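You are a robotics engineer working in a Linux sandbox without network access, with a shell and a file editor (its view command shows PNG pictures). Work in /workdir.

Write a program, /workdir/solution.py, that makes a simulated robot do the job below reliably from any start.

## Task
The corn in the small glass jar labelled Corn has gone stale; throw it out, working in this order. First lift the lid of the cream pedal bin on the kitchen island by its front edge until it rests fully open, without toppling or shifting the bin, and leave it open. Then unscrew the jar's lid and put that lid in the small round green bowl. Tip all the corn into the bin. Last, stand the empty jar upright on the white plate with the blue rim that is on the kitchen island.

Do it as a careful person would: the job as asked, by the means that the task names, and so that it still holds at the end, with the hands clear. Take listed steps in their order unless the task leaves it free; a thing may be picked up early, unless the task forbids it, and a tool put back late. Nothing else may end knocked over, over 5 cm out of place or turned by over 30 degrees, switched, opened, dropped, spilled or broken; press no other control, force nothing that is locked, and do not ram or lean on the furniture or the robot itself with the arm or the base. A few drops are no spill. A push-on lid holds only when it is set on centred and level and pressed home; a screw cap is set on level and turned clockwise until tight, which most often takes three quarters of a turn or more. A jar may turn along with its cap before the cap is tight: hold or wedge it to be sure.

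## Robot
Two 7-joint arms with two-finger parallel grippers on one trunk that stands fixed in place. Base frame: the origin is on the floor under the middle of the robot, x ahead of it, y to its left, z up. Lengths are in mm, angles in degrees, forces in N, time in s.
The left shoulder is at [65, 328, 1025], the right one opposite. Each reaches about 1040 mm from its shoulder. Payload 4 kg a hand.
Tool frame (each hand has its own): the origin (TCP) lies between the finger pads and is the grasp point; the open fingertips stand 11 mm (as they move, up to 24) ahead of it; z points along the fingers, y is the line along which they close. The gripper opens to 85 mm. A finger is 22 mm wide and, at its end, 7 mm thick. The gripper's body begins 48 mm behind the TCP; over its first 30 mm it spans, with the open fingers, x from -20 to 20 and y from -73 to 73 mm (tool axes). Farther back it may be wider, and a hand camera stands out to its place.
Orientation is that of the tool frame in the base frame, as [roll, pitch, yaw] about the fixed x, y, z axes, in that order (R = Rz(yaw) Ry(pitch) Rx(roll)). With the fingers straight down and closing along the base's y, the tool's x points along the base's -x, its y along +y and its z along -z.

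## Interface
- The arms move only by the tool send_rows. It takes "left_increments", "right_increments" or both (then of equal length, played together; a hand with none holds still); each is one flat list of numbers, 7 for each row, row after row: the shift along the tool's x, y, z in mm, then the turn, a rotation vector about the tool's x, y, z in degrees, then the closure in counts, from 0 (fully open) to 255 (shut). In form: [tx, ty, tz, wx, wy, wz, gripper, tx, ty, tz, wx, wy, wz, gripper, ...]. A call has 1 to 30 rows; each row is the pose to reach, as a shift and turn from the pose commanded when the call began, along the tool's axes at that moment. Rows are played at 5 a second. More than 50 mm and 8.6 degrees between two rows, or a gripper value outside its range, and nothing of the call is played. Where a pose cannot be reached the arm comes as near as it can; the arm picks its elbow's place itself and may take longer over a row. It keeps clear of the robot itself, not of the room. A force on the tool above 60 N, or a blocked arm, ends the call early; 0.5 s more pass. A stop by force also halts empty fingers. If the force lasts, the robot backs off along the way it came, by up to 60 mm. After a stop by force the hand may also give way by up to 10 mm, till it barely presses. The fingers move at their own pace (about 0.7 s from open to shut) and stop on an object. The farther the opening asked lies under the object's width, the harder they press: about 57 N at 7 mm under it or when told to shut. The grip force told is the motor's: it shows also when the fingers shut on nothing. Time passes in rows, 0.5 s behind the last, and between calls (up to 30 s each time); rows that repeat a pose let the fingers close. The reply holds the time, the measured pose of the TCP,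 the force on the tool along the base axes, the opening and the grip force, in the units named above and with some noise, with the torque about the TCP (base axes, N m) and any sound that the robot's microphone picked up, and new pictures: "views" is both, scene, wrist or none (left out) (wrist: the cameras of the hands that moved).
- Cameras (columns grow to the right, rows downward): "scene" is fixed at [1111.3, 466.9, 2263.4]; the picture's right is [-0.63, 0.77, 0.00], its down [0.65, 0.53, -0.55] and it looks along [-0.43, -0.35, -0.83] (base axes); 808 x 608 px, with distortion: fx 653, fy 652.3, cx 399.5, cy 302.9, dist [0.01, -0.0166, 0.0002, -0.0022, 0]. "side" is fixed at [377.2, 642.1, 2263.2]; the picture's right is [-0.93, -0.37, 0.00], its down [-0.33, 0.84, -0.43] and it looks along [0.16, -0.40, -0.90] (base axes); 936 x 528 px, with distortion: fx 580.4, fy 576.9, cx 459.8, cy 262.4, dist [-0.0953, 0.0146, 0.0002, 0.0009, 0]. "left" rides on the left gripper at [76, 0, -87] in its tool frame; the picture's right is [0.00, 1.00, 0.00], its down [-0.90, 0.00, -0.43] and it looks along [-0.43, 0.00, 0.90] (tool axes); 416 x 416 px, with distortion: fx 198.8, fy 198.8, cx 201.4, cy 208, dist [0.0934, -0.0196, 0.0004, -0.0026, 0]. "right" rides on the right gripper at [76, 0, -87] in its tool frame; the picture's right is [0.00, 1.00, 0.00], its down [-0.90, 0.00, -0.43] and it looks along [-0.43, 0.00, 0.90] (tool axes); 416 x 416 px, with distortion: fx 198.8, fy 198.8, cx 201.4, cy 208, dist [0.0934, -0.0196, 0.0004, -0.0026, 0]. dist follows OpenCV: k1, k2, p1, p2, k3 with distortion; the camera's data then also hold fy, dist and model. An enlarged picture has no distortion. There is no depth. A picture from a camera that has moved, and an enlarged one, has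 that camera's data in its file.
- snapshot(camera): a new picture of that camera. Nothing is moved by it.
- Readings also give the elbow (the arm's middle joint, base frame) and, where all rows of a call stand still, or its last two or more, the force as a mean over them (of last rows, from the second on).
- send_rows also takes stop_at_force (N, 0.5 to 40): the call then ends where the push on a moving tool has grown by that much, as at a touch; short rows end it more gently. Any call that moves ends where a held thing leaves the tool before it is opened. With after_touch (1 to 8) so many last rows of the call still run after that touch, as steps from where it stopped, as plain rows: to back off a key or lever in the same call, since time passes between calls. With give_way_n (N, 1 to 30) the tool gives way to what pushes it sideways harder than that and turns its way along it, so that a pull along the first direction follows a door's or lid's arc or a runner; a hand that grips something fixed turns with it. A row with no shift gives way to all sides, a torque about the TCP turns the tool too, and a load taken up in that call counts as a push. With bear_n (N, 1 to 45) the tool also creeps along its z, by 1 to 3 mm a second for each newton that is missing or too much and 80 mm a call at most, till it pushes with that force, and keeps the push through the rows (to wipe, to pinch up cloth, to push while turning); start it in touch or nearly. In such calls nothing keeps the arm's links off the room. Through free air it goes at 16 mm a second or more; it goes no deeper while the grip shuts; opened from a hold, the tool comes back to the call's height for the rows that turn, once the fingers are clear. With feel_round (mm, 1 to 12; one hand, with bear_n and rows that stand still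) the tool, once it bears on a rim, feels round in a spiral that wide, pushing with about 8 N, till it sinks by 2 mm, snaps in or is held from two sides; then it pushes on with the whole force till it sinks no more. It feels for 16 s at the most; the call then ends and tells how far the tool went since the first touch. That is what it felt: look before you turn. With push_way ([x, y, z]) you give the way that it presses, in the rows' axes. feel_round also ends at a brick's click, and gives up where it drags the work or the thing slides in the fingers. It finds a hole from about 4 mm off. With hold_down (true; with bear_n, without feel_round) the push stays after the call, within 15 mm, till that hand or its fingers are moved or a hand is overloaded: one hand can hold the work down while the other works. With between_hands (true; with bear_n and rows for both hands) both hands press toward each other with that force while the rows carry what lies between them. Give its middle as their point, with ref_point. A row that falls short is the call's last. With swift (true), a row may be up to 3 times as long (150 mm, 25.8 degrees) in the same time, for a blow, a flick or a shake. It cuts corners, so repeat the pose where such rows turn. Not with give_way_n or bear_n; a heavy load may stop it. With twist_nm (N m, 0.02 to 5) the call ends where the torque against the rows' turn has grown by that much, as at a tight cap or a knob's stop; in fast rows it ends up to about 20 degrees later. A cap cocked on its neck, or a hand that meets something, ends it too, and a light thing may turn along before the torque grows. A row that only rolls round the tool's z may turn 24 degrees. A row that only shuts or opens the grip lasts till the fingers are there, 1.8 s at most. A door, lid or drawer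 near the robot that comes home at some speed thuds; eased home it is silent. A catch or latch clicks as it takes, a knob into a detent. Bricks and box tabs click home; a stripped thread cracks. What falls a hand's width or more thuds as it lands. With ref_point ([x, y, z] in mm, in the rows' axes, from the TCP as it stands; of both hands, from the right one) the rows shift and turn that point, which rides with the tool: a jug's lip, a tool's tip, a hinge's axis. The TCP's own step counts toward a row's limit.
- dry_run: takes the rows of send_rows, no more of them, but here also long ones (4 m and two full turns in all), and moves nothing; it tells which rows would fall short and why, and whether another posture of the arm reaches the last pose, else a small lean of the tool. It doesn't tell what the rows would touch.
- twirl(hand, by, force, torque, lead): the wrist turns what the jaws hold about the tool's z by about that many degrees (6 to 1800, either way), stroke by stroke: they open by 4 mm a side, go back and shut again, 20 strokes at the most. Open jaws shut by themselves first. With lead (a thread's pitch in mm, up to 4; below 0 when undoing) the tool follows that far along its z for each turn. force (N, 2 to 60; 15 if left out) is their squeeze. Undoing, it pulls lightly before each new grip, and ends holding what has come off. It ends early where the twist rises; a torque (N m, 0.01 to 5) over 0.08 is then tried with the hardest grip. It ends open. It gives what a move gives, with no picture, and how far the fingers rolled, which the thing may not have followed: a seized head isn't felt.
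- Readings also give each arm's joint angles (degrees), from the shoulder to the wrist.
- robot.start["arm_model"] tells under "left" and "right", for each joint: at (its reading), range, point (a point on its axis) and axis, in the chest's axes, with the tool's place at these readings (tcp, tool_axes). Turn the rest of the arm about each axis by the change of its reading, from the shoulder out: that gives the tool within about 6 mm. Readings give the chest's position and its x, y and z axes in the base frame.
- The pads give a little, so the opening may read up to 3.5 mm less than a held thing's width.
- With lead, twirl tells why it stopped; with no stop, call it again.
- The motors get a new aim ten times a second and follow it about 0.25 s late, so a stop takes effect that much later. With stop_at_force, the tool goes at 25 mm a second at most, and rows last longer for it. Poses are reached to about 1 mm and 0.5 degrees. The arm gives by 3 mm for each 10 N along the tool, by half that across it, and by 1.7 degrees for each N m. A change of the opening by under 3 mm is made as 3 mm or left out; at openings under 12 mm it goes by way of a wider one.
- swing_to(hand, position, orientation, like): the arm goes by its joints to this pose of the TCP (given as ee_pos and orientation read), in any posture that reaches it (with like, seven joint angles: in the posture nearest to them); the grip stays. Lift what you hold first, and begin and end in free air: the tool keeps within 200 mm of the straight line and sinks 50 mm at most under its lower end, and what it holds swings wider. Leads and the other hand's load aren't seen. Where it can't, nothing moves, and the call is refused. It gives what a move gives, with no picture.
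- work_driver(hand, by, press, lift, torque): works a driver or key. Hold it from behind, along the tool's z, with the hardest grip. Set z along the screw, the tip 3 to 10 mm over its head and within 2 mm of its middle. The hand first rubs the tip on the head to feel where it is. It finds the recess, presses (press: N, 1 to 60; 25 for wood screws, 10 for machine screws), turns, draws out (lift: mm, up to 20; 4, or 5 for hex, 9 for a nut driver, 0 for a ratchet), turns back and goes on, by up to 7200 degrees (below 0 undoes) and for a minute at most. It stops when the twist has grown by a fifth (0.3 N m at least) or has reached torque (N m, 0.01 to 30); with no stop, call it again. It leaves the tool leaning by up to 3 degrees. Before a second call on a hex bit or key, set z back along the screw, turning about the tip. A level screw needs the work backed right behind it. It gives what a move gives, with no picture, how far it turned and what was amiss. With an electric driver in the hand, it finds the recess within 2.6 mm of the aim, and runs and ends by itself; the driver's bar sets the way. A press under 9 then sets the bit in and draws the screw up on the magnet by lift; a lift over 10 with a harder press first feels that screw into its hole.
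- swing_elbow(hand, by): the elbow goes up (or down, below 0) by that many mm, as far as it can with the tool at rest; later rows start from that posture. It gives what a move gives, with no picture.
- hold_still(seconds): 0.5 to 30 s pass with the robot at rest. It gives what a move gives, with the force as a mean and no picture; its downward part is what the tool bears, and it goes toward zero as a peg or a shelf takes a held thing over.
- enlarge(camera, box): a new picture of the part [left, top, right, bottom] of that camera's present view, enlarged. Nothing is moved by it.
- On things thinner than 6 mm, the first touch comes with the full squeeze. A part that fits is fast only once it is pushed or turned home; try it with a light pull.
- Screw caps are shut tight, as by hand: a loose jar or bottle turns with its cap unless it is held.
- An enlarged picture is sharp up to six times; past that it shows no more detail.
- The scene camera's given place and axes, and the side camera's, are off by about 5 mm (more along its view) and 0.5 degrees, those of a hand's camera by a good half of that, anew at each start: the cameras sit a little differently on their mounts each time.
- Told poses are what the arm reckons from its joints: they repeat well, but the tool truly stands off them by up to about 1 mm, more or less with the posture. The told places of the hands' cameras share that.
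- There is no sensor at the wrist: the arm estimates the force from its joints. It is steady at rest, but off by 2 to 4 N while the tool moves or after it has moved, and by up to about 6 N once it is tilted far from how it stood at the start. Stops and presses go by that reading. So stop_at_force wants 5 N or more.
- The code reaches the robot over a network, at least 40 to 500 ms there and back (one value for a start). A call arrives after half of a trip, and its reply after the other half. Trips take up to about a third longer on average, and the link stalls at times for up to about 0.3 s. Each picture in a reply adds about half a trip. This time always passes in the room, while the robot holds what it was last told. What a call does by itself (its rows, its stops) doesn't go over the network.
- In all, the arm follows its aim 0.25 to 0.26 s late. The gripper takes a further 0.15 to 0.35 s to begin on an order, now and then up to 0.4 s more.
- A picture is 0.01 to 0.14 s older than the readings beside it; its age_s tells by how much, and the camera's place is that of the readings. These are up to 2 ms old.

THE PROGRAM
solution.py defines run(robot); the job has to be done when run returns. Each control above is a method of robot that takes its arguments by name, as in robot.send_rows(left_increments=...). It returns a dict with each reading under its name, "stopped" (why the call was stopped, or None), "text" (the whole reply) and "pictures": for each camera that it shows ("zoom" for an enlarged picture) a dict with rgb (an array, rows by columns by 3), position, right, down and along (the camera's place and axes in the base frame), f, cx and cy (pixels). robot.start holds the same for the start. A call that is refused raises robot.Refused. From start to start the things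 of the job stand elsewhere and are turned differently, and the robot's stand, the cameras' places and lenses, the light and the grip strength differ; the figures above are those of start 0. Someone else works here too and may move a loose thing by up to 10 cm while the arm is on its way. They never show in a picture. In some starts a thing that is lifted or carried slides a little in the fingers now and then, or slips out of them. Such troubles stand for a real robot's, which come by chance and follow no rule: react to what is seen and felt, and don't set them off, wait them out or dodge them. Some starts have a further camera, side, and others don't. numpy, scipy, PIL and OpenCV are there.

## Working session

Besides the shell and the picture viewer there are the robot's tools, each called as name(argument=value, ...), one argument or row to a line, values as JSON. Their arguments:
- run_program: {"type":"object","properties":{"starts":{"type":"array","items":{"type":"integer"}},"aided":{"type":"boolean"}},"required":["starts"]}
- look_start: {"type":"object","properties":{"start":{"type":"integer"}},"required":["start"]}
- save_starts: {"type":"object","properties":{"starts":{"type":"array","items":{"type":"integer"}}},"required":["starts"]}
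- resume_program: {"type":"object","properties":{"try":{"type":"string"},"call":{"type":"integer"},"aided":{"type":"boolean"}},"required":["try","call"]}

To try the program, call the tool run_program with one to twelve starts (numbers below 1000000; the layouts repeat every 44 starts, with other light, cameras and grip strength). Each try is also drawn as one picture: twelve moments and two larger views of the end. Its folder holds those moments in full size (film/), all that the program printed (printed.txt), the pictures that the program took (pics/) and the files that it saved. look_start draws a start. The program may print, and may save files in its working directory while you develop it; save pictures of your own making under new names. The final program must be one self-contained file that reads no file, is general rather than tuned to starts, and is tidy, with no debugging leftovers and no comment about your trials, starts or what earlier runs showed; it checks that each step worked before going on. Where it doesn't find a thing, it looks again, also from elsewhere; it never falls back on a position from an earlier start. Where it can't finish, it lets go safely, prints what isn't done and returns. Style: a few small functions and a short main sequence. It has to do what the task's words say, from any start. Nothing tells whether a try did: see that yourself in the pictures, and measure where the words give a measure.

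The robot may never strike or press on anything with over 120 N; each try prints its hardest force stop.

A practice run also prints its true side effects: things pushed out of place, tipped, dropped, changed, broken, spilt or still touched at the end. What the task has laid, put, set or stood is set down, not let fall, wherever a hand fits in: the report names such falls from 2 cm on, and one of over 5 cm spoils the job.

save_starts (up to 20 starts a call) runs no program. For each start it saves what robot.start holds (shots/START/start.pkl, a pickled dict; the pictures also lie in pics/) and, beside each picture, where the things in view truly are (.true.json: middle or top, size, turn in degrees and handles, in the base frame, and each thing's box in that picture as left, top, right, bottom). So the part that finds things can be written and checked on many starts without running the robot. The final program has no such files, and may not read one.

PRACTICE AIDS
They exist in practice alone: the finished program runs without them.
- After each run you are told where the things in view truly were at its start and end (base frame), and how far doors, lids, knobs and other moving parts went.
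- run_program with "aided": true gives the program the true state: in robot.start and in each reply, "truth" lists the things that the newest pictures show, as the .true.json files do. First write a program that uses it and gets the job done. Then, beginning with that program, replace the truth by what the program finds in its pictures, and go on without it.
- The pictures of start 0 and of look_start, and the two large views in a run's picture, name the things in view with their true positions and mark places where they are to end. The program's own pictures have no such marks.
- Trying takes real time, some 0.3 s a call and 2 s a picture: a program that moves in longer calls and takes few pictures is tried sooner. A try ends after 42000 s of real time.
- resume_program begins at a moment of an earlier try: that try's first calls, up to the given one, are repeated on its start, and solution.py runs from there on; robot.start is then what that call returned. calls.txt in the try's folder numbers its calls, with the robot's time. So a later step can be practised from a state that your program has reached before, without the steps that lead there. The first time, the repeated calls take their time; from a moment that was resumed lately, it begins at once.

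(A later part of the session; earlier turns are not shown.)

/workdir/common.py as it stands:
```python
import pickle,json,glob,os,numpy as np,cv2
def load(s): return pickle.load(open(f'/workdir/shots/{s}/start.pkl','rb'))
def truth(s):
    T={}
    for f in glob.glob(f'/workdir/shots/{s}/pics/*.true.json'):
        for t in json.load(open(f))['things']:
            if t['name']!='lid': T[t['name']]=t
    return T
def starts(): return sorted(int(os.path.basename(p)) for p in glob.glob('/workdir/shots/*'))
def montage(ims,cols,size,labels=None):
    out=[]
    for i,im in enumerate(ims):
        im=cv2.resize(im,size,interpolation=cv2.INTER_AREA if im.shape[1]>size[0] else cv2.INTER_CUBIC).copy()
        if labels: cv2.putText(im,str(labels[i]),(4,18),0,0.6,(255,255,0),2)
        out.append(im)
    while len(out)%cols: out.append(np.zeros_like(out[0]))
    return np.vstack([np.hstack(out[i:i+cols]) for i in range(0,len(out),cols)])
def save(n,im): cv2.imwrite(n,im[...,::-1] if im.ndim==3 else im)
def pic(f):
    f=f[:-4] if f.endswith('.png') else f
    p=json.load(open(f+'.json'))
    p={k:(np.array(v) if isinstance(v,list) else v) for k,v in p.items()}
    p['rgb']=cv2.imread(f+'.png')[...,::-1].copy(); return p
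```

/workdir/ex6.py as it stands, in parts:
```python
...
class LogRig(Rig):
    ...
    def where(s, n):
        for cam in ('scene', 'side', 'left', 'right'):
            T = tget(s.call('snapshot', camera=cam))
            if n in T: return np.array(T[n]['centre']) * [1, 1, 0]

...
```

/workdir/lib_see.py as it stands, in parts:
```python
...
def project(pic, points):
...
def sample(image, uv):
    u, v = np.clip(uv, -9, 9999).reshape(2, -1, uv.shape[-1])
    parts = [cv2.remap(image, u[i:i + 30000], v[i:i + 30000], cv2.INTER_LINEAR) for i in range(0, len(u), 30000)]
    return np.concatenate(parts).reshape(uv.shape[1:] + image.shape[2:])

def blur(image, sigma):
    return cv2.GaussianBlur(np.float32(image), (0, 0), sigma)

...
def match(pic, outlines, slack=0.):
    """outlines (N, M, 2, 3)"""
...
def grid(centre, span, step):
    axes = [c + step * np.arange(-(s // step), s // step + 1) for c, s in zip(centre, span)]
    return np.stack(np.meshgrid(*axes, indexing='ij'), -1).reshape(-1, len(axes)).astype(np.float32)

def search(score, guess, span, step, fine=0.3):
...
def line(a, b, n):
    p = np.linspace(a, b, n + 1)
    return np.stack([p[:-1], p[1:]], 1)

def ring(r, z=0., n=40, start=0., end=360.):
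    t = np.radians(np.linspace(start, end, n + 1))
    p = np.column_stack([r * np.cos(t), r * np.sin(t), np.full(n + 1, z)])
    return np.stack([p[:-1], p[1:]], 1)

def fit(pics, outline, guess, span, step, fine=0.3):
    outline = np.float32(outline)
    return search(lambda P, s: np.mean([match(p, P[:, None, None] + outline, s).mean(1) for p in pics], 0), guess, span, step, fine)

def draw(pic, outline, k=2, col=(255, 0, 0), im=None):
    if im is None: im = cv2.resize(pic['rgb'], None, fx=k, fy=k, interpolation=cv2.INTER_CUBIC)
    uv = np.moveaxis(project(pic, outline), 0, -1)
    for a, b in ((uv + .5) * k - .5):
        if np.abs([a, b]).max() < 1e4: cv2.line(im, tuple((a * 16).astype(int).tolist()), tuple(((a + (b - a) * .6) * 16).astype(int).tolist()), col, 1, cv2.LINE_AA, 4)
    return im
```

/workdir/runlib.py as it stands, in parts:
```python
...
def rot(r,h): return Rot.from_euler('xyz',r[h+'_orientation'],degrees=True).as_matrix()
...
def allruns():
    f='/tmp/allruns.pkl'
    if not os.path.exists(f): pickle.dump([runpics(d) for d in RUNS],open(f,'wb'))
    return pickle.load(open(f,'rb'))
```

View /workdir/v/m.png

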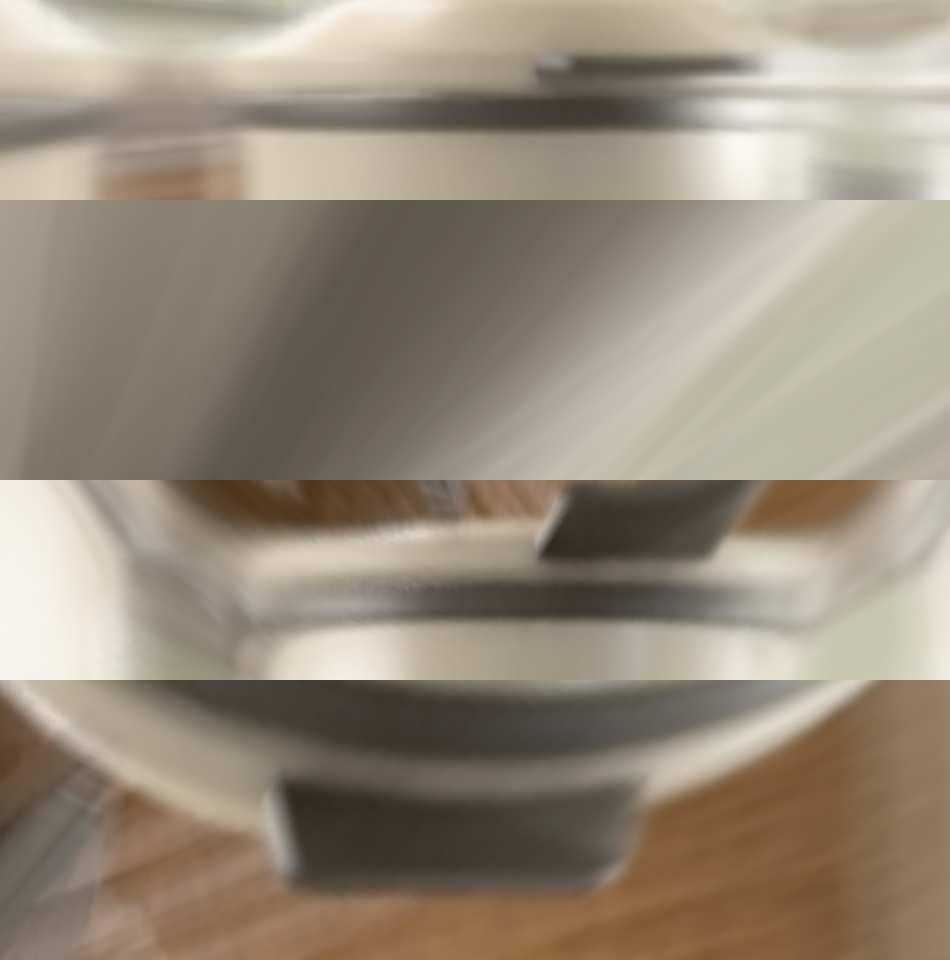

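```bash
cd /workdir; cat > t6.py <<'E'
from runlib import *
from scipy.ndimage import maximum_filter
A=allruns()
V=[]
for P,T in A:
    B=np.array(T['pedal bin']['centre'])*[1,1,0]
    V+=[(x[2],B,k) for k,x in enumerate([x for x in P if x[0]=='lid'])]
def az(v): return np.degrees(np.arctan2(v[1],v[0]))
def peaks(f,a,b,sel,name):
    S=np.array([[np.mean([match(p,np.float32(f(x,y,p,B)+B)[None]).mean() for p,B,k in V if k in sel]) for y in b] for x in a])
    m=(S==maximum_filter(S,5)); idx=np.argwhere(m); idx=idx[np.argsort(-S[m])][:5]
    print(name,[(a[i],b[j],round(float(S[i,j]),2)) for i,j in idx])
import lib_see
_b=lib_see.blur; C={}
def cb(im,s):
    k=(id(im),s)
    if im.ndim==3 and im.shape[2]==2:
        if k not in C: C[k]=_b(im,s)
        return C[k]
    return _b(im,s)
lib_see.blur=cb
peaks(lambda r,z,p,B:ring(r,z,20,az(p['position']-B)-55,az(p['position']-B)+55),np.arange(116,131,1.),np.arange(1272,1302,.5),(0,1),'arcs')
def sil(r,z,p,B):
    c=p['position']-B; a=np.arctan2(c[1],c[0]); d=np.arccos(r/np.hypot(*c[:2]))
    return np.concatenate([line([r*np.cos(t),r*np.sin(t),1150],[r*np.cos(t),r*np.sin(t),1265],8) for t in(a-d,a+d)])
peaks(sil,np.arange(116,131,.25),[0],(0,),'sil0');peaks(sil,np.arange(116,131,.25),[0],(1,),'sil1')
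o=np.array([-.7071,-.7071,0]);t=np.array([.7071,-.7071,0]);U=np.array([0,0,1.])
peaks(lambda v,z,p,B:line(v*o-28*t+z*U,v*o+28*t+z*U,8),np.arange(136,152,.5),np.arange(1286,1300,.5),(0,1),'front')
peaks(lambda w,z,p,B:np.r_[line(128*o-w*t+z*U,141*o-w*t+z*U,3),line(128*o+w*t+z*U,141*o+w*t+z*U,3)],np.arange(28,42,.5),np.arange(1286,1300,1),(1,),'sides')
E
python3 t6.py
```

```text
arcs [(np.float64(122.0), np.float64(1277.0), 0.83), (np.float64(125.0), np.float64(1285.5), 0.61), (np.float64(116.0), np.float64(1296.5), 0.58), (np.float64(126.0), np.float64(1296.5), 0.51), (np.float64(116.0), np.float64(1285.0), 0.33)]
sil0 [(np.float64(122.25), 0, 0.64), (np.float64(130.5), 0, 0.0)]
sil1 [(np.float64(122.5), 0, 0.69), (np.float64(129.75), 0, 0.03)]
front [(np.float64(143.0), np.float64(1296.0), 0.8), (np.float64(149.5), np.float64(1291.0), 0.59), (np.float64(151.5), np.float64(1287.0), 0.41), (np.float64(136.0), np.float64(1286.0), 0.3), (np.float64(136.5), np.float64(1291.0), 0.27)]
sides [(np.float64(36.0), np.int64(1291), 0.46)]
```

```bash
cd /workdir; cat > t7.py <<'E'
from runlib import *
A=allruns()
ims=[]
def az(v): return np.degrees(np.arctan2(v[1],v[0]))
def lid_outline(view,r=32.3,h=18):
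    a=az(view); out=[ring(r,0,32),ring(r,-h,10,a-65,a+65)]
    return np.concatenate(out)
for P,T in A:
    J=np.array(T['corn storage jar']['centre'])*[1,1,0]+[0,0,1061]
    V=[x for x in P if x[0] in('survey','tojar') and x[1]=='left'][:4]
    for tag,c,p,t,r in V:
        O=lid_outline(p['position']-J)
        a,s=fit([p],O,J,[12,12,0],3); b,s2=fit([p],O,J,[12,12,12],3)
        print(tag,int(np.linalg.norm(J-p['position'])),(a-J)[:2],round(s,2),b-J,round(s2,2),end=' | ')
        im=draw(p,O+J,3); u,v=(project(p,J-[0,0,40])*3).astype(int); w=int(3*199*110/np.linalg.norm(J-p['position'])*.8)
        im=cv2.copyMakeBorder(im,600,600,600,600,0)[v+600-w:v+600+w,u+600-w:u+600+w]; ims.append(im)
    print()
save('v/m.png',montage(ims,8,(230,230)))
E
python3 t7.py
```

```text
survey 426 [-3.38 -4.12] 0.62 [-15.94  -6.75   8.44] 0.67 | tojar 220 [ 0.19 -2.06] 0.75 [ 0.75 -1.88 -0.56] 0.75 | tojar 163 [ 0.38 -1.88] 0.75 [ 0.75 -1.69 -0.38] 0.76 | tojar 115 [ 0.38 -1.69] 0.43 [ 1.12 -1.5  -0.75] 0.44 | 
survey 432 [-0.94 -2.06] 0.55 [-17.44  -5.25  11.06] 0.66 | tojar 223 [ 1.88 -2.06] 0.72 [ 1.69 -2.06  0.38] 0.72 | tojar 169 [ 1.69 -1.31] 0.73 [ 1.12 -1.5   0.38] 0.73 | tojar 120 [ 0.94 -1.31] 0.43 [ 2.06 -1.12 -0.56] 0.43 | 
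survey 430 [-1.69 -0.38] 0.68 [-9.19 -1.88  4.69] 0.7 | tojar 220 [ 0.56 -1.31] 0.77 [ 1.88 -0.75 -1.5 ] 0.78 | tojar 167 [ 0.19 -0.94] 0.72 [ 0.56 -0.75 -0.38] 0.72 | tojar 116 [-0.19  0.19] 0.47 [-0.56  0.    0.19] 0.47 | 
survey 454 [0.19 0.94] 0.58 [-8.44 -1.12  5.06] 0.62 | tojar 215 [3.   0.19] 0.71 [ 0.94 -0.94  2.06] 0.73 | tojar 160 [2.06 0.75] 0.73 [1.12 0.   0.94] 0.74 | tojar 112 [4.12 0.38] 0.38 [1.31 0.   1.5 ] 0.46 | 
survey 427 [-0.75  0.  ] 0.63 [-13.69  -2.81   8.25] 0.68 | tojar 219 [0.75 0.19] 0.74 [ 0.94  0.19 -0.19] 0.74 | tojar 163 [0.   0.19] 0.71 [ 0.94  0.56 -0.94] 0.72 | tojar 115 [-0.56  1.5 ] 0.46 [-0.19  1.5  -0.19] 0.46 | 
survey 427 [-3.   -0.56] 0.62 [-16.88  -4.12   8.44] 0.68 | tojar 219 [ 0.19 -1.12] 0.72 [ 1.88 -0.38 -2.25] 0.73 | tojar 165 [ 0.38 -0.56] 0.71 [ 0.75 -0.38 -0.38] 0.72 | tojar 113 [0.38 0.  ] 0.44 [ 0.56  0.   -0.38] 0.44 | 
survey 395 [ 0.19 -1.31] 0.72 [-8.06 -3.19  5.62] 0.75 | tojar 216 [ 0.94 -0.19] 0.77 [ 2.06  0.56 -1.31] 0.78 | tojar 162 [ 1.69 -0.19] 0.75 [ 1.88  0.   -0.19] 0.75 | tojar 113 [2.44 0.19] 0.42 [-0.56  0.    1.31] 0.45 | 
survey 441 [-5.62 -1.5 ] 0.67 [-15.56  -4.31   6.94] 0.69 | tojar 223 [-0.75 -0.56] 0.69 [-1.12 -0.56  0.38] 0.69 | tojar 168 [-0.19 -0.38] 0.66 [ 0.   -0.38 -0.19] 0.66 | tojar 119 [-0.38  0.  ] 0.56 [ 0.38  0.   -0.56] 0.58 | 
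```

View /workdir/v/m.png

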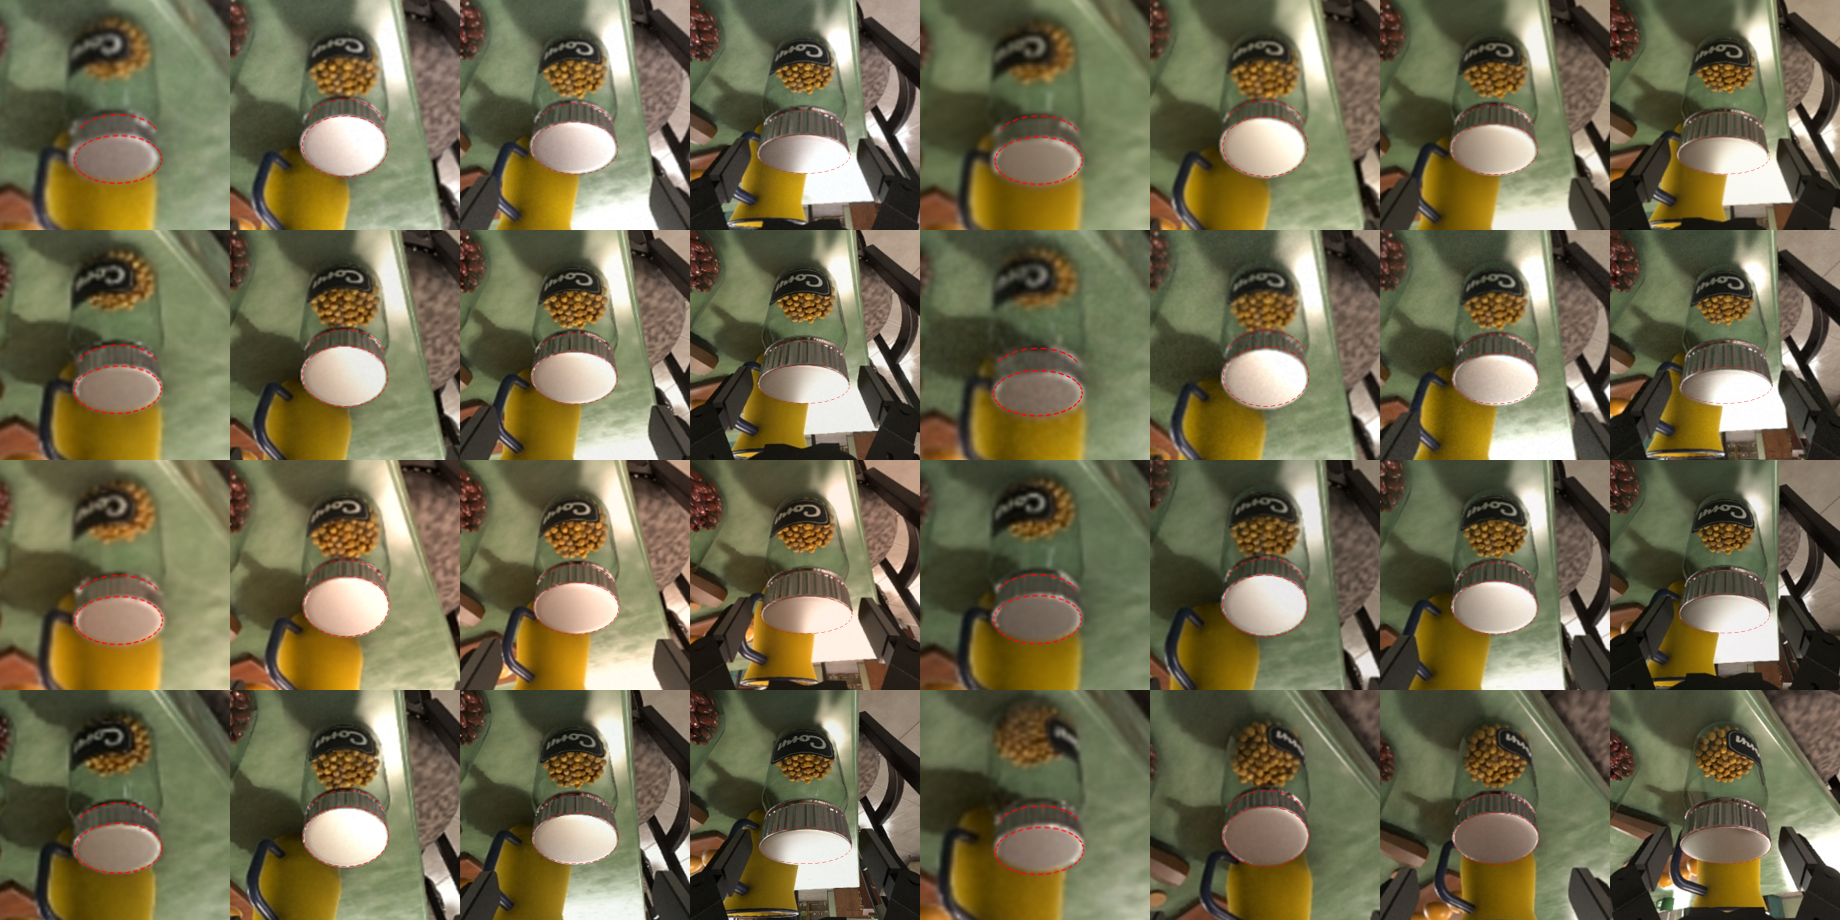

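```bash
cd /workdir; cat > t8.py <<'E'
from runlib import *
import time
A=allruns()
def az(v): return np.degrees(np.arctan2(v[1],v[0]))
def lid_outline(view,r=32.3,h=18):
    a=az(view); return np.float32(np.concatenate([ring(r,0,24),ring(r,-h,8,a-65,a+65)]))
def disc(r,z,n=30):
    k=np.arange(n)+.5; return np.float32(np.column_stack([r*np.sqrt(k/n)*np.cos(2.4*k),r*np.sqrt(k/n)*np.sin(2.4*k),np.full(n,z)]))
def yellow(p):
    r,g,b=np.moveaxis(blur(p['rgb'],1),2,0)
    return np.float32((r>g*1.1)&(g-b>.25*r)&(r>45))
def margin(P,sc,tr,excl=30):
    far=np.linalg.norm(P[:,:2]-tr[:2],axis=1)>excl
    i=np.argmax(np.where(far,sc,-9)); return sc[~far].max(),sc[i],P[i,:2]-tr[:2]
ims=[]
for PP,T in A:
    J=np.array(T['corn storage jar']['centre'])*[1,1,0]+[0,0,1061]
    V=[x for x in PP if x[0] in('survey','tojar') and x[1]=='left'][:4]
    for k,(tag,c,p,t,r) in enumerate(V):
        O=lid_outline(p['position']-J); t0=time.time()
        step=6 if k==0 else 4
        P=grid(J,[350,350,0] if k==0 else [130,130,0],step)
        e=match(p,P[:,None,None]+O,step).mean(1); y=sample(yellow(p),project(p,P[:,None]+disc(27,-98))).mean(1)
        yt=sample(yellow(p),project(p,J[None,None]+disc(27,-98))).mean()
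        a,b,w=margin(P,e*np.minimum(y/.3,1),J)
        print(f'{a:.2f} {b:.2f} y {yt:.2f} {w.round()} {time.time()-t0:.2f}',end=' | ')
        if k<2: ims.append(np.uint8(p['rgb']*(.4+.6*yellow(p)[...,None])))
    print()
save('v/m.png',montage(ims[:12],4,(416,416)))
E
python3 t8.py
```

```text
0.37 0.27 y 0.58 [258.  18.] 0.27 | 0.40 0.08 y 0.90 [-28.  12.] 0.04 | 0.33 0.05 y 0.93 [ 128. -120.] 0.05 | 0.17 0.02 y 0.84 [ 112. -108.] 0.05 | 
0.36 0.22 y 0.60 [264.  18.] 0.11 | 0.38 0.09 y 0.90 [-28.  12.] 0.05 | 0.35 0.08 y 0.86 [ 128. -112.] 0.05 | 0.19 0.06 y 0.82 [ 120. -112.] 0.05 | 
0.38 0.22 y 0.57 [264.  18.] 0.10 | 0.40 0.09 y 0.93 [-28.  12.] 0.04 | 0.32 0.08 y 0.91 [ 128. -108.] 0.04 | 0.18 0.02 y 0.83 [ 124. -120.] 0.05 | 
0.38 0.24 y 0.46 [276.  24.] 0.10 | 0.39 0.04 y 0.85 [ 32. -12.] 0.05 | 0.34 0.05 y 0.82 [ 128. -104.] 0.05 | 0.17 0.04 y 0.79 [24. 28.] 0.05 | 
0.38 0.24 y 0.63 [264.  24.] 0.10 | 0.41 0.11 y 0.93 [-28.  16.] 0.05 | 0.33 0.13 y 0.90 [ 128. -124.] 0.05 | 0.18 0.07 y 0.83 [ 96. -80.] 0.05 | 
0.36 0.23 y 0.52 [252.  24.] 0.11 | 0.39 0.07 y 0.87 [-32.   0.] 0.04 | 0.33 0.07 y 0.91 [ 128. -112.] 0.05 | 0.18 0.05 y 0.86 [20. 24.] 0.05 | 
0.39 0.23 y 0.61 [264.  18.] 0.11 | 0.41 0.06 y 0.93 [-32.   0.] 0.04 | 0.32 0.05 y 0.84 [ 128. -108.] 0.05 | 0.17 0.04 y 0.79 [ 128. -104.] 0.05 | 
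0.37 0.23 y 0.78 [246.   6.] 0.10 | 0.38 0.05 y 0.95 [-32.   0.] 0.05 | 0.31 0.05 y 0.91 [ 28. -12.] 0.05 | 0.23 0.03 y 0.90 [-36.  20.] 0.05 | 
```

View /workdir/v/m.png

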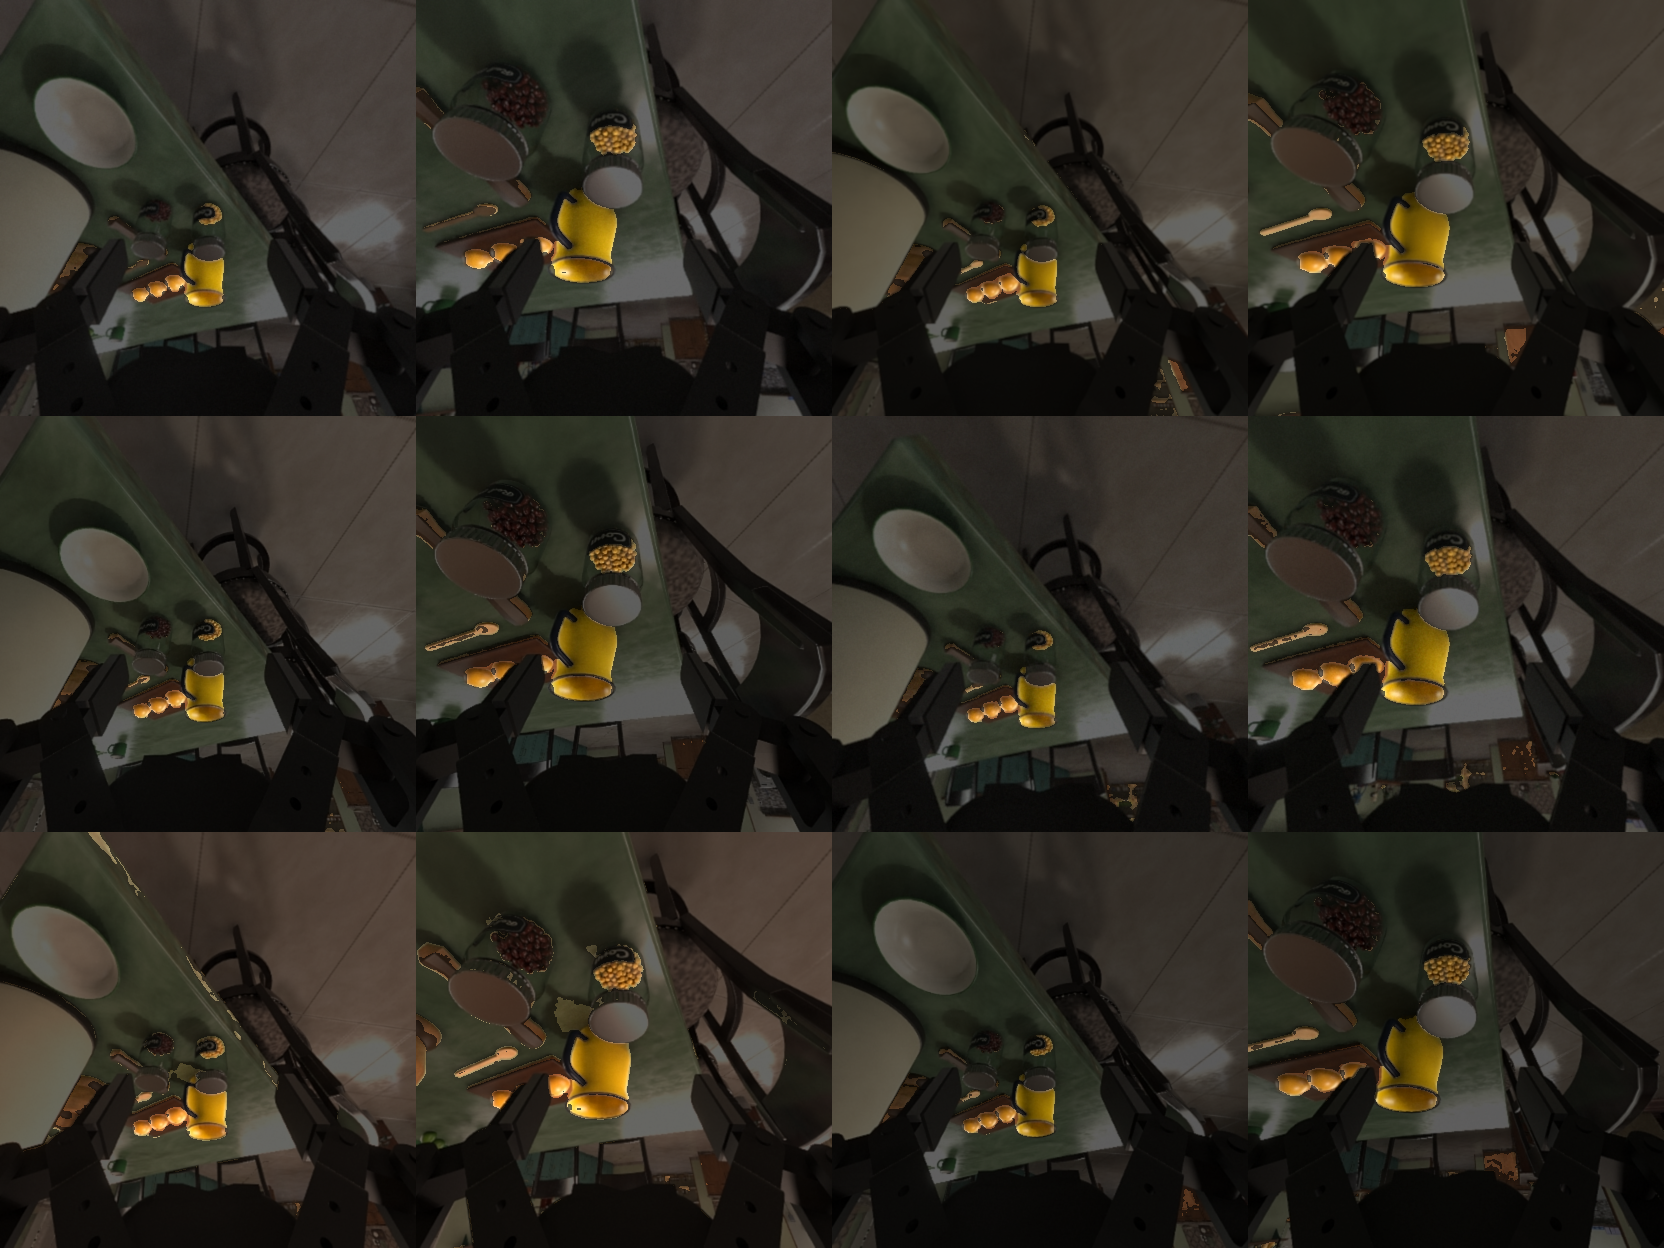

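```bash
cd /workdir; cat > t9.py <<'E'
from runlib import *
import time
A=allruns()
def az(v): return np.degrees(np.arctan2(v[1],v[0]))
def lid_outline(view,r=32.3,h=18):
    a=az(view); return np.float32(np.concatenate([ring(r,0,24),ring(r,-h,8,a-65,a+65)]))
def margin(P,sc,tr,excl=30):
    far=np.linalg.norm(P[:,:2]-tr[:2],axis=1)>excl
    i=np.argmax(np.where(far,sc,-9)); return sc[~far].max(),sc[i],P[i,:2]-tr[:2]
def test(p,O,tr,span,step):
    O=np.float32(O);P=grid(tr,[span,span,0],step); e=match(p,P[:,None,None]+O,step).mean(1); a,b,w=margin(P,e,tr)
    c,s=fit([p],O,tr,[15,15,0],4)
    print(f'{a:.2f}/{b:.2f} {(c-tr)[:2].round(1)} {s:.2f}',end=' | ')
print('bowl')
for PP,T in A:
    W=np.array(T['enamel bowl']['centre'])*[1,1,0]+[0,0,981]
    for x in [x for x in PP if x[0] in('survey','tobowl','away') and x[1]=='left']: test(x[2],ring(69),W,300 if x[0]=='survey' else 130,6)
    print()
print('plate')
for PP,T in A:
    W=np.array(T['plate']['centre'])*[1,1,0]+[0,0,955]
    for x in [x for x in PP if x[0] in('toplate','set') and x[1]=='right']: test(x[2],np.r_[ring(82,0,24),ring(95,2,24)],W,130,5)
    print()
print('lid')
for PP,T in A:
    for tag,c,p,t,r in [x for x in PP if x[0] in('carry','approach','regrip') and x[1] in('left','right')]:
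        j=t['corn storage jar']; J=np.array(j['centre'])+[0,0,62]
        b,s=fit([p],lid_outline(p['position']-J),J,[15,15,15],3); print(tag,c[0],(b-J).round(1),f'{s:.2f}',end=' | ')
    print()
print('ring')
for PP,T in A:
    for tag,c,p,t,r in [x for x in PP if x[0] in('wait','overbin','back','toplate','set') and x[1] in('right')]:
        j=t['corn storage jar']; J=np.array(j['centre'])+[0,0,41]
        b,s=fit([p],ring(33,0,32),J,[15,15,15],3); print(tag[:3],(rot(r,'right').T@(b-J)).round(0),f'{s:.2f}',end='|')
    print()
E
python3 t9.py
```

```text
bowl
0.50/0.24 [-1.8 -0.2] 0.76 | 0.29/0.17 [ 0.2 -2. ] 0.50 | 0.18/0.13 [ 1.8 -1. ] 0.38 | 0.28/0.10 [-0.2  1.2] 0.52 | 0.38/0.18 [-0.2  2. ] 0.63 | 
0.54/0.25 [0.8 2. ] 0.79 | 0.32/0.16 [ 1.  -2.8] 0.55 | 0.21/0.12 [ 2.5 -2. ] 0.42 | 0.29/0.09 [-0.5  1. ] 0.59 | 0.41/0.19 [0.2 2. ] 0.70 | 
0.51/0.27 [-0.2  0.8] 0.81 | 0.28/0.16 [-0.5 -1.8] 0.49 | 0.19/0.13 [1.8 0.5] 0.36 | 0.26/0.10 [-0.8  2. ] 0.45 | 0.36/0.17 [-0.8  2. ] 0.60 | 
0.49/0.23 [0.5 2. ] 0.78 | 0.30/0.14 [ 0. -3.] 0.55 | 0.21/0.17 [ 1.2 -1.2] 0.43 | 0.26/0.11 [-1.   0.2] 0.54 | 0.38/0.17 [-0.5  0.8] 0.64 | 
0.52/0.25 [0.5 1.5] 0.78 | 0.28/0.17 [ 1.8 -2.5] 0.55 | 0.20/0.11 [ 3.  -1.8] 0.41 | 0.27/0.09 [ 2.5 -1. ] 0.61 | 0.39/0.18 [1.  0.5] 0.71 | 
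0.49/0.27 [-0.8  1.2] 0.73 | 0.27/0.15 [ 0.2 -1.8] 0.47 | 0.19/0.18 [ 1.5 -0.8] 0.35 | 0.24/0.09 [-3.5  0.8] 0.39 | 0.36/0.17 [-1.2  2. ] 0.56 | 
0.48/0.30 [ 0.2 -0.8] 0.78 | 0.25/0.16 [-1.2 -3.5] 0.53 | 0.19/0.13 [ 0.  -1.8] 0.40 | 0.24/0.09 [-1.5 -0.2] 0.50 | 0.35/0.16 [-1.2  1.2] 0.65 | 
0.49/0.27 [-1.5  1. ] 0.75 | 0.28/0.15 [-0.8 -1.8] 0.51 | 0.20/0.11 [ 0.8 -1.2] 0.39 | 0.25/0.08 [-1.   1.2] 0.41 | 0.36/0.18 [-0.5  1.8] 0.60 | 
plate
0.44/0.24 [-4.  -2.8] 0.57 | 0.24/0.21 [-2.2 -5.2] 0.34 | 0.10/0.09 [2.2 0.8] 0.19 | 0.09/0.34 [ 0.8 -4. ] 0.20 | 0.44/0.19 [-8.2 -2.5] 0.49 | 
0.39/0.25 [-7.8 -4.5] 0.47 | 0.28/0.17 [-2.5  9.8] 0.33 | 0.11/0.15 [3.5 1.2] 0.23 | 0.13/0.13 [ 9.2 15. ] 0.20 | 0.46/0.20 [-6.8 -2.2] 0.47 | 
0.37/0.26 [-7.  0.] 0.42 | 0.26/0.17 [ 2.5 -0.8] 0.35 | 0.11/0.16 [ 3.8 -1.5] 0.23 | 0.12/0.12 [ 5.2 -7.8] 0.16 | 0.41/0.18 [-5.8 -2.8] 0.44 | 
0.40/0.26 [3.8 7.2] 0.54 | 0.29/0.18 [-7.  1.] 0.31 | 0.10/0.11 [4.5 3.8] 0.18 | 0.09/0.24 [ 0.2 11.8] 0.17 | 0.39/0.19 [-6.8 -0.5] 0.42 | 
0.43/0.26 [1.8 0. ] 0.52 | 0.27/0.19 [-5.  -4.2] 0.29 | 0.12/0.10 [ 3. -1.] 0.22 | 0.10/0.31 [-1.5 10. ] 0.16 | 0.44/0.19 [-6.2 -3.2] 0.47 | 
0.42/0.25 [-6.  -1.8] 0.58 | 0.26/0.22 [-0.8 -0.8] 0.37 | 0.11/0.10 [ 0.2 -3. ] 0.20 | 0.10/0.31 [ 5.2 -8.5] 0.17 | 0.42/0.18 [-7.5 -4.2] 0.48 | 
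0.36/0.28 [-6.5 -4.2] 0.45 | 0.26/0.23 [-6.5  1.5] 0.34 | 0.11/0.13 [ 2.5 -4. ] 0.23 | 0.11/0.11 [-6.8  9.8] 0.16 | 0.43/0.16 [-7.2 -2.2] 0.45 | 
0.28/0.21 [-2.8 -1.2] 0.35 | 0.28/0.15 [-8.2  0.5] 0.32 | 0.11/0.13 [-0.2 -3.2] 0.22 | 0.11/0.11 [11.8 13. ] 0.16 | 0.42/0.23 [-9.2 -0.5] 0.46 | 
lid
carry l [ 1.3 -1.5 -0.2] 0.51 | approach r [ -9.6 -19.5   1.3] 0.28 | approach r [  2.2  10.5 -14.2] 0.22 | regrip l [-0.2 -2.1 -1.7] 0.51 | regrip r [-1.7  0.  -1.5] 0.60 | 
carry l [ 1.9 -0.2 -0.9] 0.53 | approach r [-14.2 -16.1   3.2] 0.18 | approach r [0.8 0.8 0.8] 0.37 | regrip l [ 2.4 -1.9 -2.8] 0.58 | regrip r [1.1 0.8 0.4] 0.65 | 
carry l [ 1.5 -0.2 -1.1] 0.52 | approach r [15.9 -2.2 11.2] 0.27 | approach r [0.9 1.1 0. ] 0.32 | regrip l [ 1.9 -0.6 -2.2] 0.53 | regrip r [0.4 1.3 0.9] 0.54 | 
carry l [ 1.3  1.3 -0.2] 0.49 | approach r [ -8.1 -15.2   3.2] 0.23 | approach r [  7.7  16.7 -16.7] 0.19 | regrip l [ 0.9 -0.8 -0.9] 0.55 | regrip r [-1.5  0.2  0.6] 0.60 | 
carry l [-1.9  3.6  2.1] 0.47 | approach r [0.6 1.3 0.6] 0.29 | approach r [ 0.4 -0.9  0.4] 0.32 | regrip l [ 0.6  0.2 -0.2] 0.56 | regrip r [ 0.2 -0.8 -0.2] 0.61 | 
carry l [-0.6  0.8  0.2] 0.46 | approach r [ -7.1 -18.2   0.2] 0.25 | approach r [-0.8  0.8 -1.1] 0.36 | regrip l [-0.8  0.6  0. ] 0.60 | regrip r [-0.8  0.8 -1.3] 0.58 | 
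carry l [ 0.  -0.4 -0.4] 0.57 | approach r [ -9.2 -21.9   1.5] 0.23 | approach r [-0.4  0.6 -1.5] 0.32 | regrip l [ 0.6 -0.8 -0.6] 0.54 | regrip r [-0.2  0.  -1.7] 0.64 | 
carry l [ 0.8 -0.6 -0.4] 0.50 | approach r [ -4.7 -18.6  -0.6] 0.28 | approach r [-3.  -2.8 17.2] 0.20 | regrip l [-0.8  0.9 -0.2] 0.54 | regrip r [-0.9  0.6 -1.5] 0.63 | 
ring
wai [-4.  0.  4.] 0.61|ove [-4.  2.  4.] 0.63|bac [-7. -1.  9.] 0.68|top [-9.  0.  8.] 0.69|top [-7.  0.  7.] 0.77|top [-7. -0.  8.] 0.72|set [-6.  0.  8.] 0.76|set [-7. -2.  9.] 0.62|
wai [-6. -0. 14.] 0.68|ove [-5. -2.  8.] 0.61|bac [-6. -4. 11.] 0.61|top [-5. -0. 12.] 0.66|top [-4. -0. 12.] 0.69|top [-4. -0. 13.] 0.71|set [-5. -0. 13.] 0.69|set [-6. -2. 14.] 0.62|
wai [-3.  0.  5.] 0.64|ove [-4. -2.  8.] 0.61|bac [-4. -3.  8.] 0.63|top [-4. -0. 11.] 0.77|top [-5. -1. 12.] 0.70|top [-5. -0. 12.] 0.71|set [-5. -1. 13.] 0.73|set [-7. -3. 12.] 0.53|
wai [-2. -0.  2.] 0.66|ove [-1. -2.  1.] 0.67|bac [-1. -1.  1.] 0.67|top [-4. -1.  7.] 0.68|top [-4. -1.  7.] 0.72|top [-5. -1.  7.] 0.66|set [-4. -2.  1.] 0.63|set [-12.  -2.  25.] 0.58|
wai [-3.  1.  4.] 0.63|ove [-1.  1.  1.] 0.65|bac [-4.  0.  1.] 0.63|top [-5.  1.  9.] 0.70|top [-5.  1.  9.] 0.78|top [-5.  2.  9.] 0.73|set [-2.  1.  2.] 0.64|set [-12.  -1.  16.] 0.57|
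wai [-4.  1.  4.] 0.62|ove [-5.  1. 10.] 0.65|bac [-7.  2.  8.] 0.63|top [-8.  1.  8.] 0.66|top [-4.  1. -1.] 0.61|top [-6.  1.  7.] 0.69|set [-6.  1.  7.] 0.68|set [-7. -1.  9.] 0.56|
wai [-3.  0.  4.] 0.59|ove [-4. -1.  3.] 0.55|bac [-6.  1. 11.] 0.64|top [-6. -0.  9.] 0.72|top [-6. -0. 10.] 0.70|top [-3. -0.  1.] 0.65|set [-7. -0. 11.] 0.70|set [-19.  -6.  28.] 0.53|
wai [-4. -0.  3.] 0.63|ove [-6.  0. 10.] 0.67|bac [-6.  0. 11.] 0.67|top [-5.  1. 10.] 0.65|top [-7.  1.  6.] 0.57|top [-3.  2.  4.] 0.55|set [-8.  1. 10.] 0.59|set [-12.  -0.  23.] 0.54|
```

```bash
cd /workdir; cat > t10.py <<'E'
from runlib import *
A=allruns()
rows=[]
def mean_plane(V,z,half,res):
    x,y=np.meshgrid(np.arange(-half,half,res),np.arange(half,-half,-res)); acc=0
    for p,C in V:
        f=C-p['position']; f[2]=0; f/=np.linalg.norm(f); r=np.cross(f,[0,0,1])
        W=C*[1,1,0]+x[...,None]*r+y[...,None]*f+[0,0,C[2]+z]
        acc=acc+sample(np.float32(p['rgb']),project(p,W))
    return np.uint8(acc/len(V))
V=[(x[2],np.array(x[3]['corn storage jar']['centre'],float)) for PP,T in A for x in PP if x[0] in('toplate','wait') and x[1]=='right' and x[3]['corn storage jar']['tilt']<=1]
print(len(V),V[0][0]['position']-V[0][1])
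ims=[mean_plane(V,41,60,.25)]
V=[(x[2],np.array(x[3]['corn storage jar']['centre'],float)) for PP,T in A for x in [[x for x in PP if x[0]=='set'][-1]]]
print(V[0][0]['position']-V[0][1])
ims+=[mean_plane(V,41,60,.25)]
V=[(x[2],np.array(T['plate']['centre'],float)) for PP,T in A for x in [[x for x in PP if x[0]=='set'][-1]]]
ims+=[mean_plane(V,6,120,.5)]
V=[]
for s in starts():
    p=load(s)['pictures']['side'];C=np.array(truth(s)['plate']['centre'],float)
    c,sc=fit([p],np.r_[ring(82,0,24),ring(95,2,24)],C+[0,0,6],[25,25,0],4); 
    if sc>.45: V.append((p,c-[0,0,6]))
print(V[0][0]['position']-V[0][1])
ims+=[mean_plane(V,6,120,.5)]
for im in ims: cv2.drawMarker(im,(240,240),(255,0,0),0,480,1)
save('v/m.png',np.hstack(ims))
E
python3 t10.py
```

```text
28 [-66.25 -56.76  77.66]
[-217.    -59.12  184.15]
[-609.55  758.6  1314.2 ]
```

View /workdir/v/m.png

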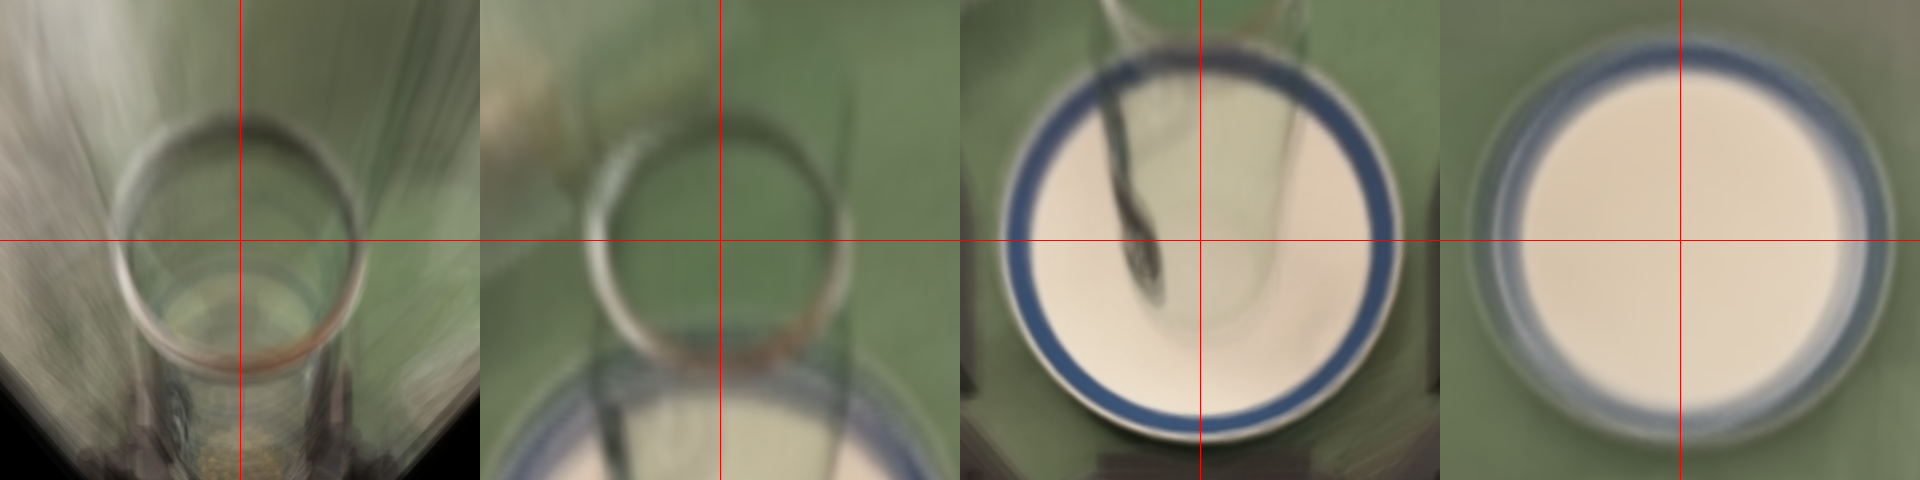

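```bash
cd /workdir; cat > t11.py <<'E'
from runlib import *
A=allruns()
U=np.array([0,0,1.]); inward=np.array([.7071,.7071,0]); lat=np.cross(U,inward)
def lid_ring(B,ang,r=124,off=-2):
    a=np.radians(ang); out=-inward*np.cos(a)+U*np.sin(a); n=inward*np.sin(a)+U*np.cos(a)
    return B+126*inward+1289*U+126*out+off*n+ring(r,0,40)@np.array([out,lat,n])
for r,off in((124,-2),(123,-3),(125,0)):
  print(r,off)
  for PP,T in A:
    B=np.array(T['pedal bin']['centre'])*[1,1,0]
    for tag,c,p,t,rd in [[x for x in PP if x[0]=='lid'][-1]]+[x for x in PP if x[0] in('wait','tojar') and x[1] in('right','scene')][-2:]+[x for x in PP if x[0] in('wait') and x[1] in('right')]:
        a,s=search(lambda A_,st:match(p,np.float32([lid_ring(B,x[0],r,off) for x in A_]),st*2).mean(1),[50.],[50],1,.2)
        print(c,t.get('pedal bin lid',{}).get('now'),a,f'{s:.2f}',end=' | ')
    print()
print('open bin')
for PP,T in A:
    B=np.array(T['pedal bin']['centre'])*[1,1,0]
    for tag,c,p,t,rd in [x for x in PP if x[0] in('wait','away','overbin') and x[1] in('right','scene')]:
        O=np.r_[lid_ring(0*U,94),ring(124,1285)] if c=='scene' else lid_ring(0*U,94)
        b,s=fit([p],O,B,[130,130,0],6); print(tag,c,(b-B)[:2],f'{s:.2f}',end=' | ')
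    print()
E
python3 t11.py
```

```text
124 -2
left 94.0 [93.75] 0.51 | scene 94.0 [95.25] 0.20 | right 94.0 [96.38] 0.56 | right 94.0 [96.38] 0.56 | 
left 94.0 [94.12] 0.55 | scene 94.0 [94.88] 0.23 | right 94.0 [94.62] 0.57 | right 94.0 [94.62] 0.57 | 
left 94.0 [94.25] 0.55 | scene 94.0 [-2.62] 0.46 | right 94.0 [96.12] 0.61 | right 94.0 [96.12] 0.61 | 
left 94.0 [95.12] 0.49 | scene 94.0 [97.12] 0.21 | right 94.0 [92.62] 0.40 | right 94.0 [92.62] 0.40 | 
left 94.0 [95.38] 0.51 | scene 94.0 [8.25] 0.41 | right 94.0 [95.62] 0.55 | right 94.0 [95.62] 0.55 | 
left 94.0 [94.25] 0.51 | scene 94.0 [1.88] 0.30 | right 94.0 [93.88] 0.56 | right 94.0 [93.88] 0.56 | 
left 94.0 [94.] 0.64 | scene 94.0 [5.] 0.28 | right 94.0 [95.12] 0.49 | right 94.0 [95.12] 0.49 | 
left 94.0 [95.] 0.48 | scene 94.0 [3.75] 0.27 | right 94.0 [96.38] 0.49 | right 94.0 [96.38] 0.49 | 
123 -3
left 94.0 [93.88] 0.52 | scene 94.0 [95.38] 0.21 | right 94.0 [95.5] 0.56 | right 94.0 [95.5] 0.56 | 
left 94.0 [94.38] 0.53 | scene 94.0 [-0.88] 0.36 | right 94.0 [93.75] 0.58 | right 94.0 [93.75] 0.58 | 
left 94.0 [94.38] 0.53 | scene 94.0 [-2.62] 0.51 | right 94.0 [95.38] 0.61 | right 94.0 [95.38] 0.61 | 
left 94.0 [0.38] 0.45 | scene 94.0 [97.25] 0.23 | right 94.0 [91.75] 0.39 | right 94.0 [91.75] 0.39 | 
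left 94.0 [0.] 0.43 | scene 94.0 [13.75] 0.44 | right 94.0 [94.88] 0.54 | right 94.0 [94.88] 0.54 | 
left 94.0 [94.38] 0.51 | scene 94.0 [2.5] 0.29 | right 94.0 [92.62] 0.56 | right 94.0 [92.62] 0.56 | 
left 94.0 [94.12] 0.62 | scene 94.0 [5.5] 0.28 | right 94.0 [94.25] 0.50 | right 94.0 [94.25] 0.50 | 
left 94.0 [95.12] 0.47 | scene 94.0 [4.38] 0.23 | right 94.0 [96.] 0.50 | right 94.0 [96.] 0.50 | 
125 0
left 94.0 [93.75] 0.45 | scene 94.0 [95.12] 0.20 | right 94.0 [96.75] 0.56 | right 94.0 [96.75] 0.56 | 
left 94.0 [93.62] 0.52 | scene 94.0 [94.62] 0.23 | right 94.0 [95.] 0.57 | right 94.0 [95.] 0.57 | 
left 94.0 [93.62] 0.51 | scene 94.0 [-2.62] 0.35 | right 94.0 [96.62] 0.61 | right 94.0 [96.62] 0.61 | 
left 94.0 [94.5] 0.51 | scene 94.0 [96.75] 0.20 | right 94.0 [93.25] 0.42 | right 94.0 [93.25] 0.42 | 
left 94.0 [94.88] 0.55 | scene 94.0 [8.62] 0.40 | right 94.0 [96.12] 0.55 | right 94.0 [96.12] 0.55 | 
left 94.0 [94.12] 0.45 | scene 94.0 [1.] 0.30 | right 94.0 [95.75] 0.55 | right 94.0 [95.75] 0.55 | 
left 94.0 [93.38] 0.56 | scene 94.0 [4.] 0.27 | right 94.0 [95.75] 0.49 | right 94.0 [95.75] 0.49 | 
left 94.0 [94.62] 0.47 | scene 94.0 [4.5] 0.32 | right 94.0 [96.38] 0.48 | right 94.0 [96.38] 0.48 | 
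open bin
wait right [-1.88  1.12] 0.54 | away scene [-2.81 14.62] 0.35 | overbin right [-1.69 -1.5 ] 0.68 | 
wait right [5.44 2.81] 0.60 | away scene [4.12 0.56] 0.40 | overbin right [-0.19 -0.38] 0.59 | 
wait right [4.5  3.94] 0.58 | away scene [2.44 6.75] 0.60 | overbin right [-0.56  2.81] 0.57 | 
wait right [0.38 4.5 ] 0.51 | away scene [9. 0.] 0.35 | overbin right [-3.   -0.94] 0.62 | 
wait right [-1.5   1.69] 0.58 | away scene [8.62 0.56] 0.54 | overbin right [ 0.75 -1.12] 0.53 | 
wait right [-1.12  0.  ] 0.59 | away scene [-10.88  -3.  ] 0.39 | overbin right [-1.31 -0.94] 0.66 | 
wait right [1.69 4.31] 0.58 | away scene [14.25 -1.31] 0.38 | overbin right [3.38 3.75] 0.57 | 
wait right [0.19 3.56] 0.45 | away scene [-4.5  11.06] 0.51 | overbin right [-3.75  1.31] 0.36 | 
```

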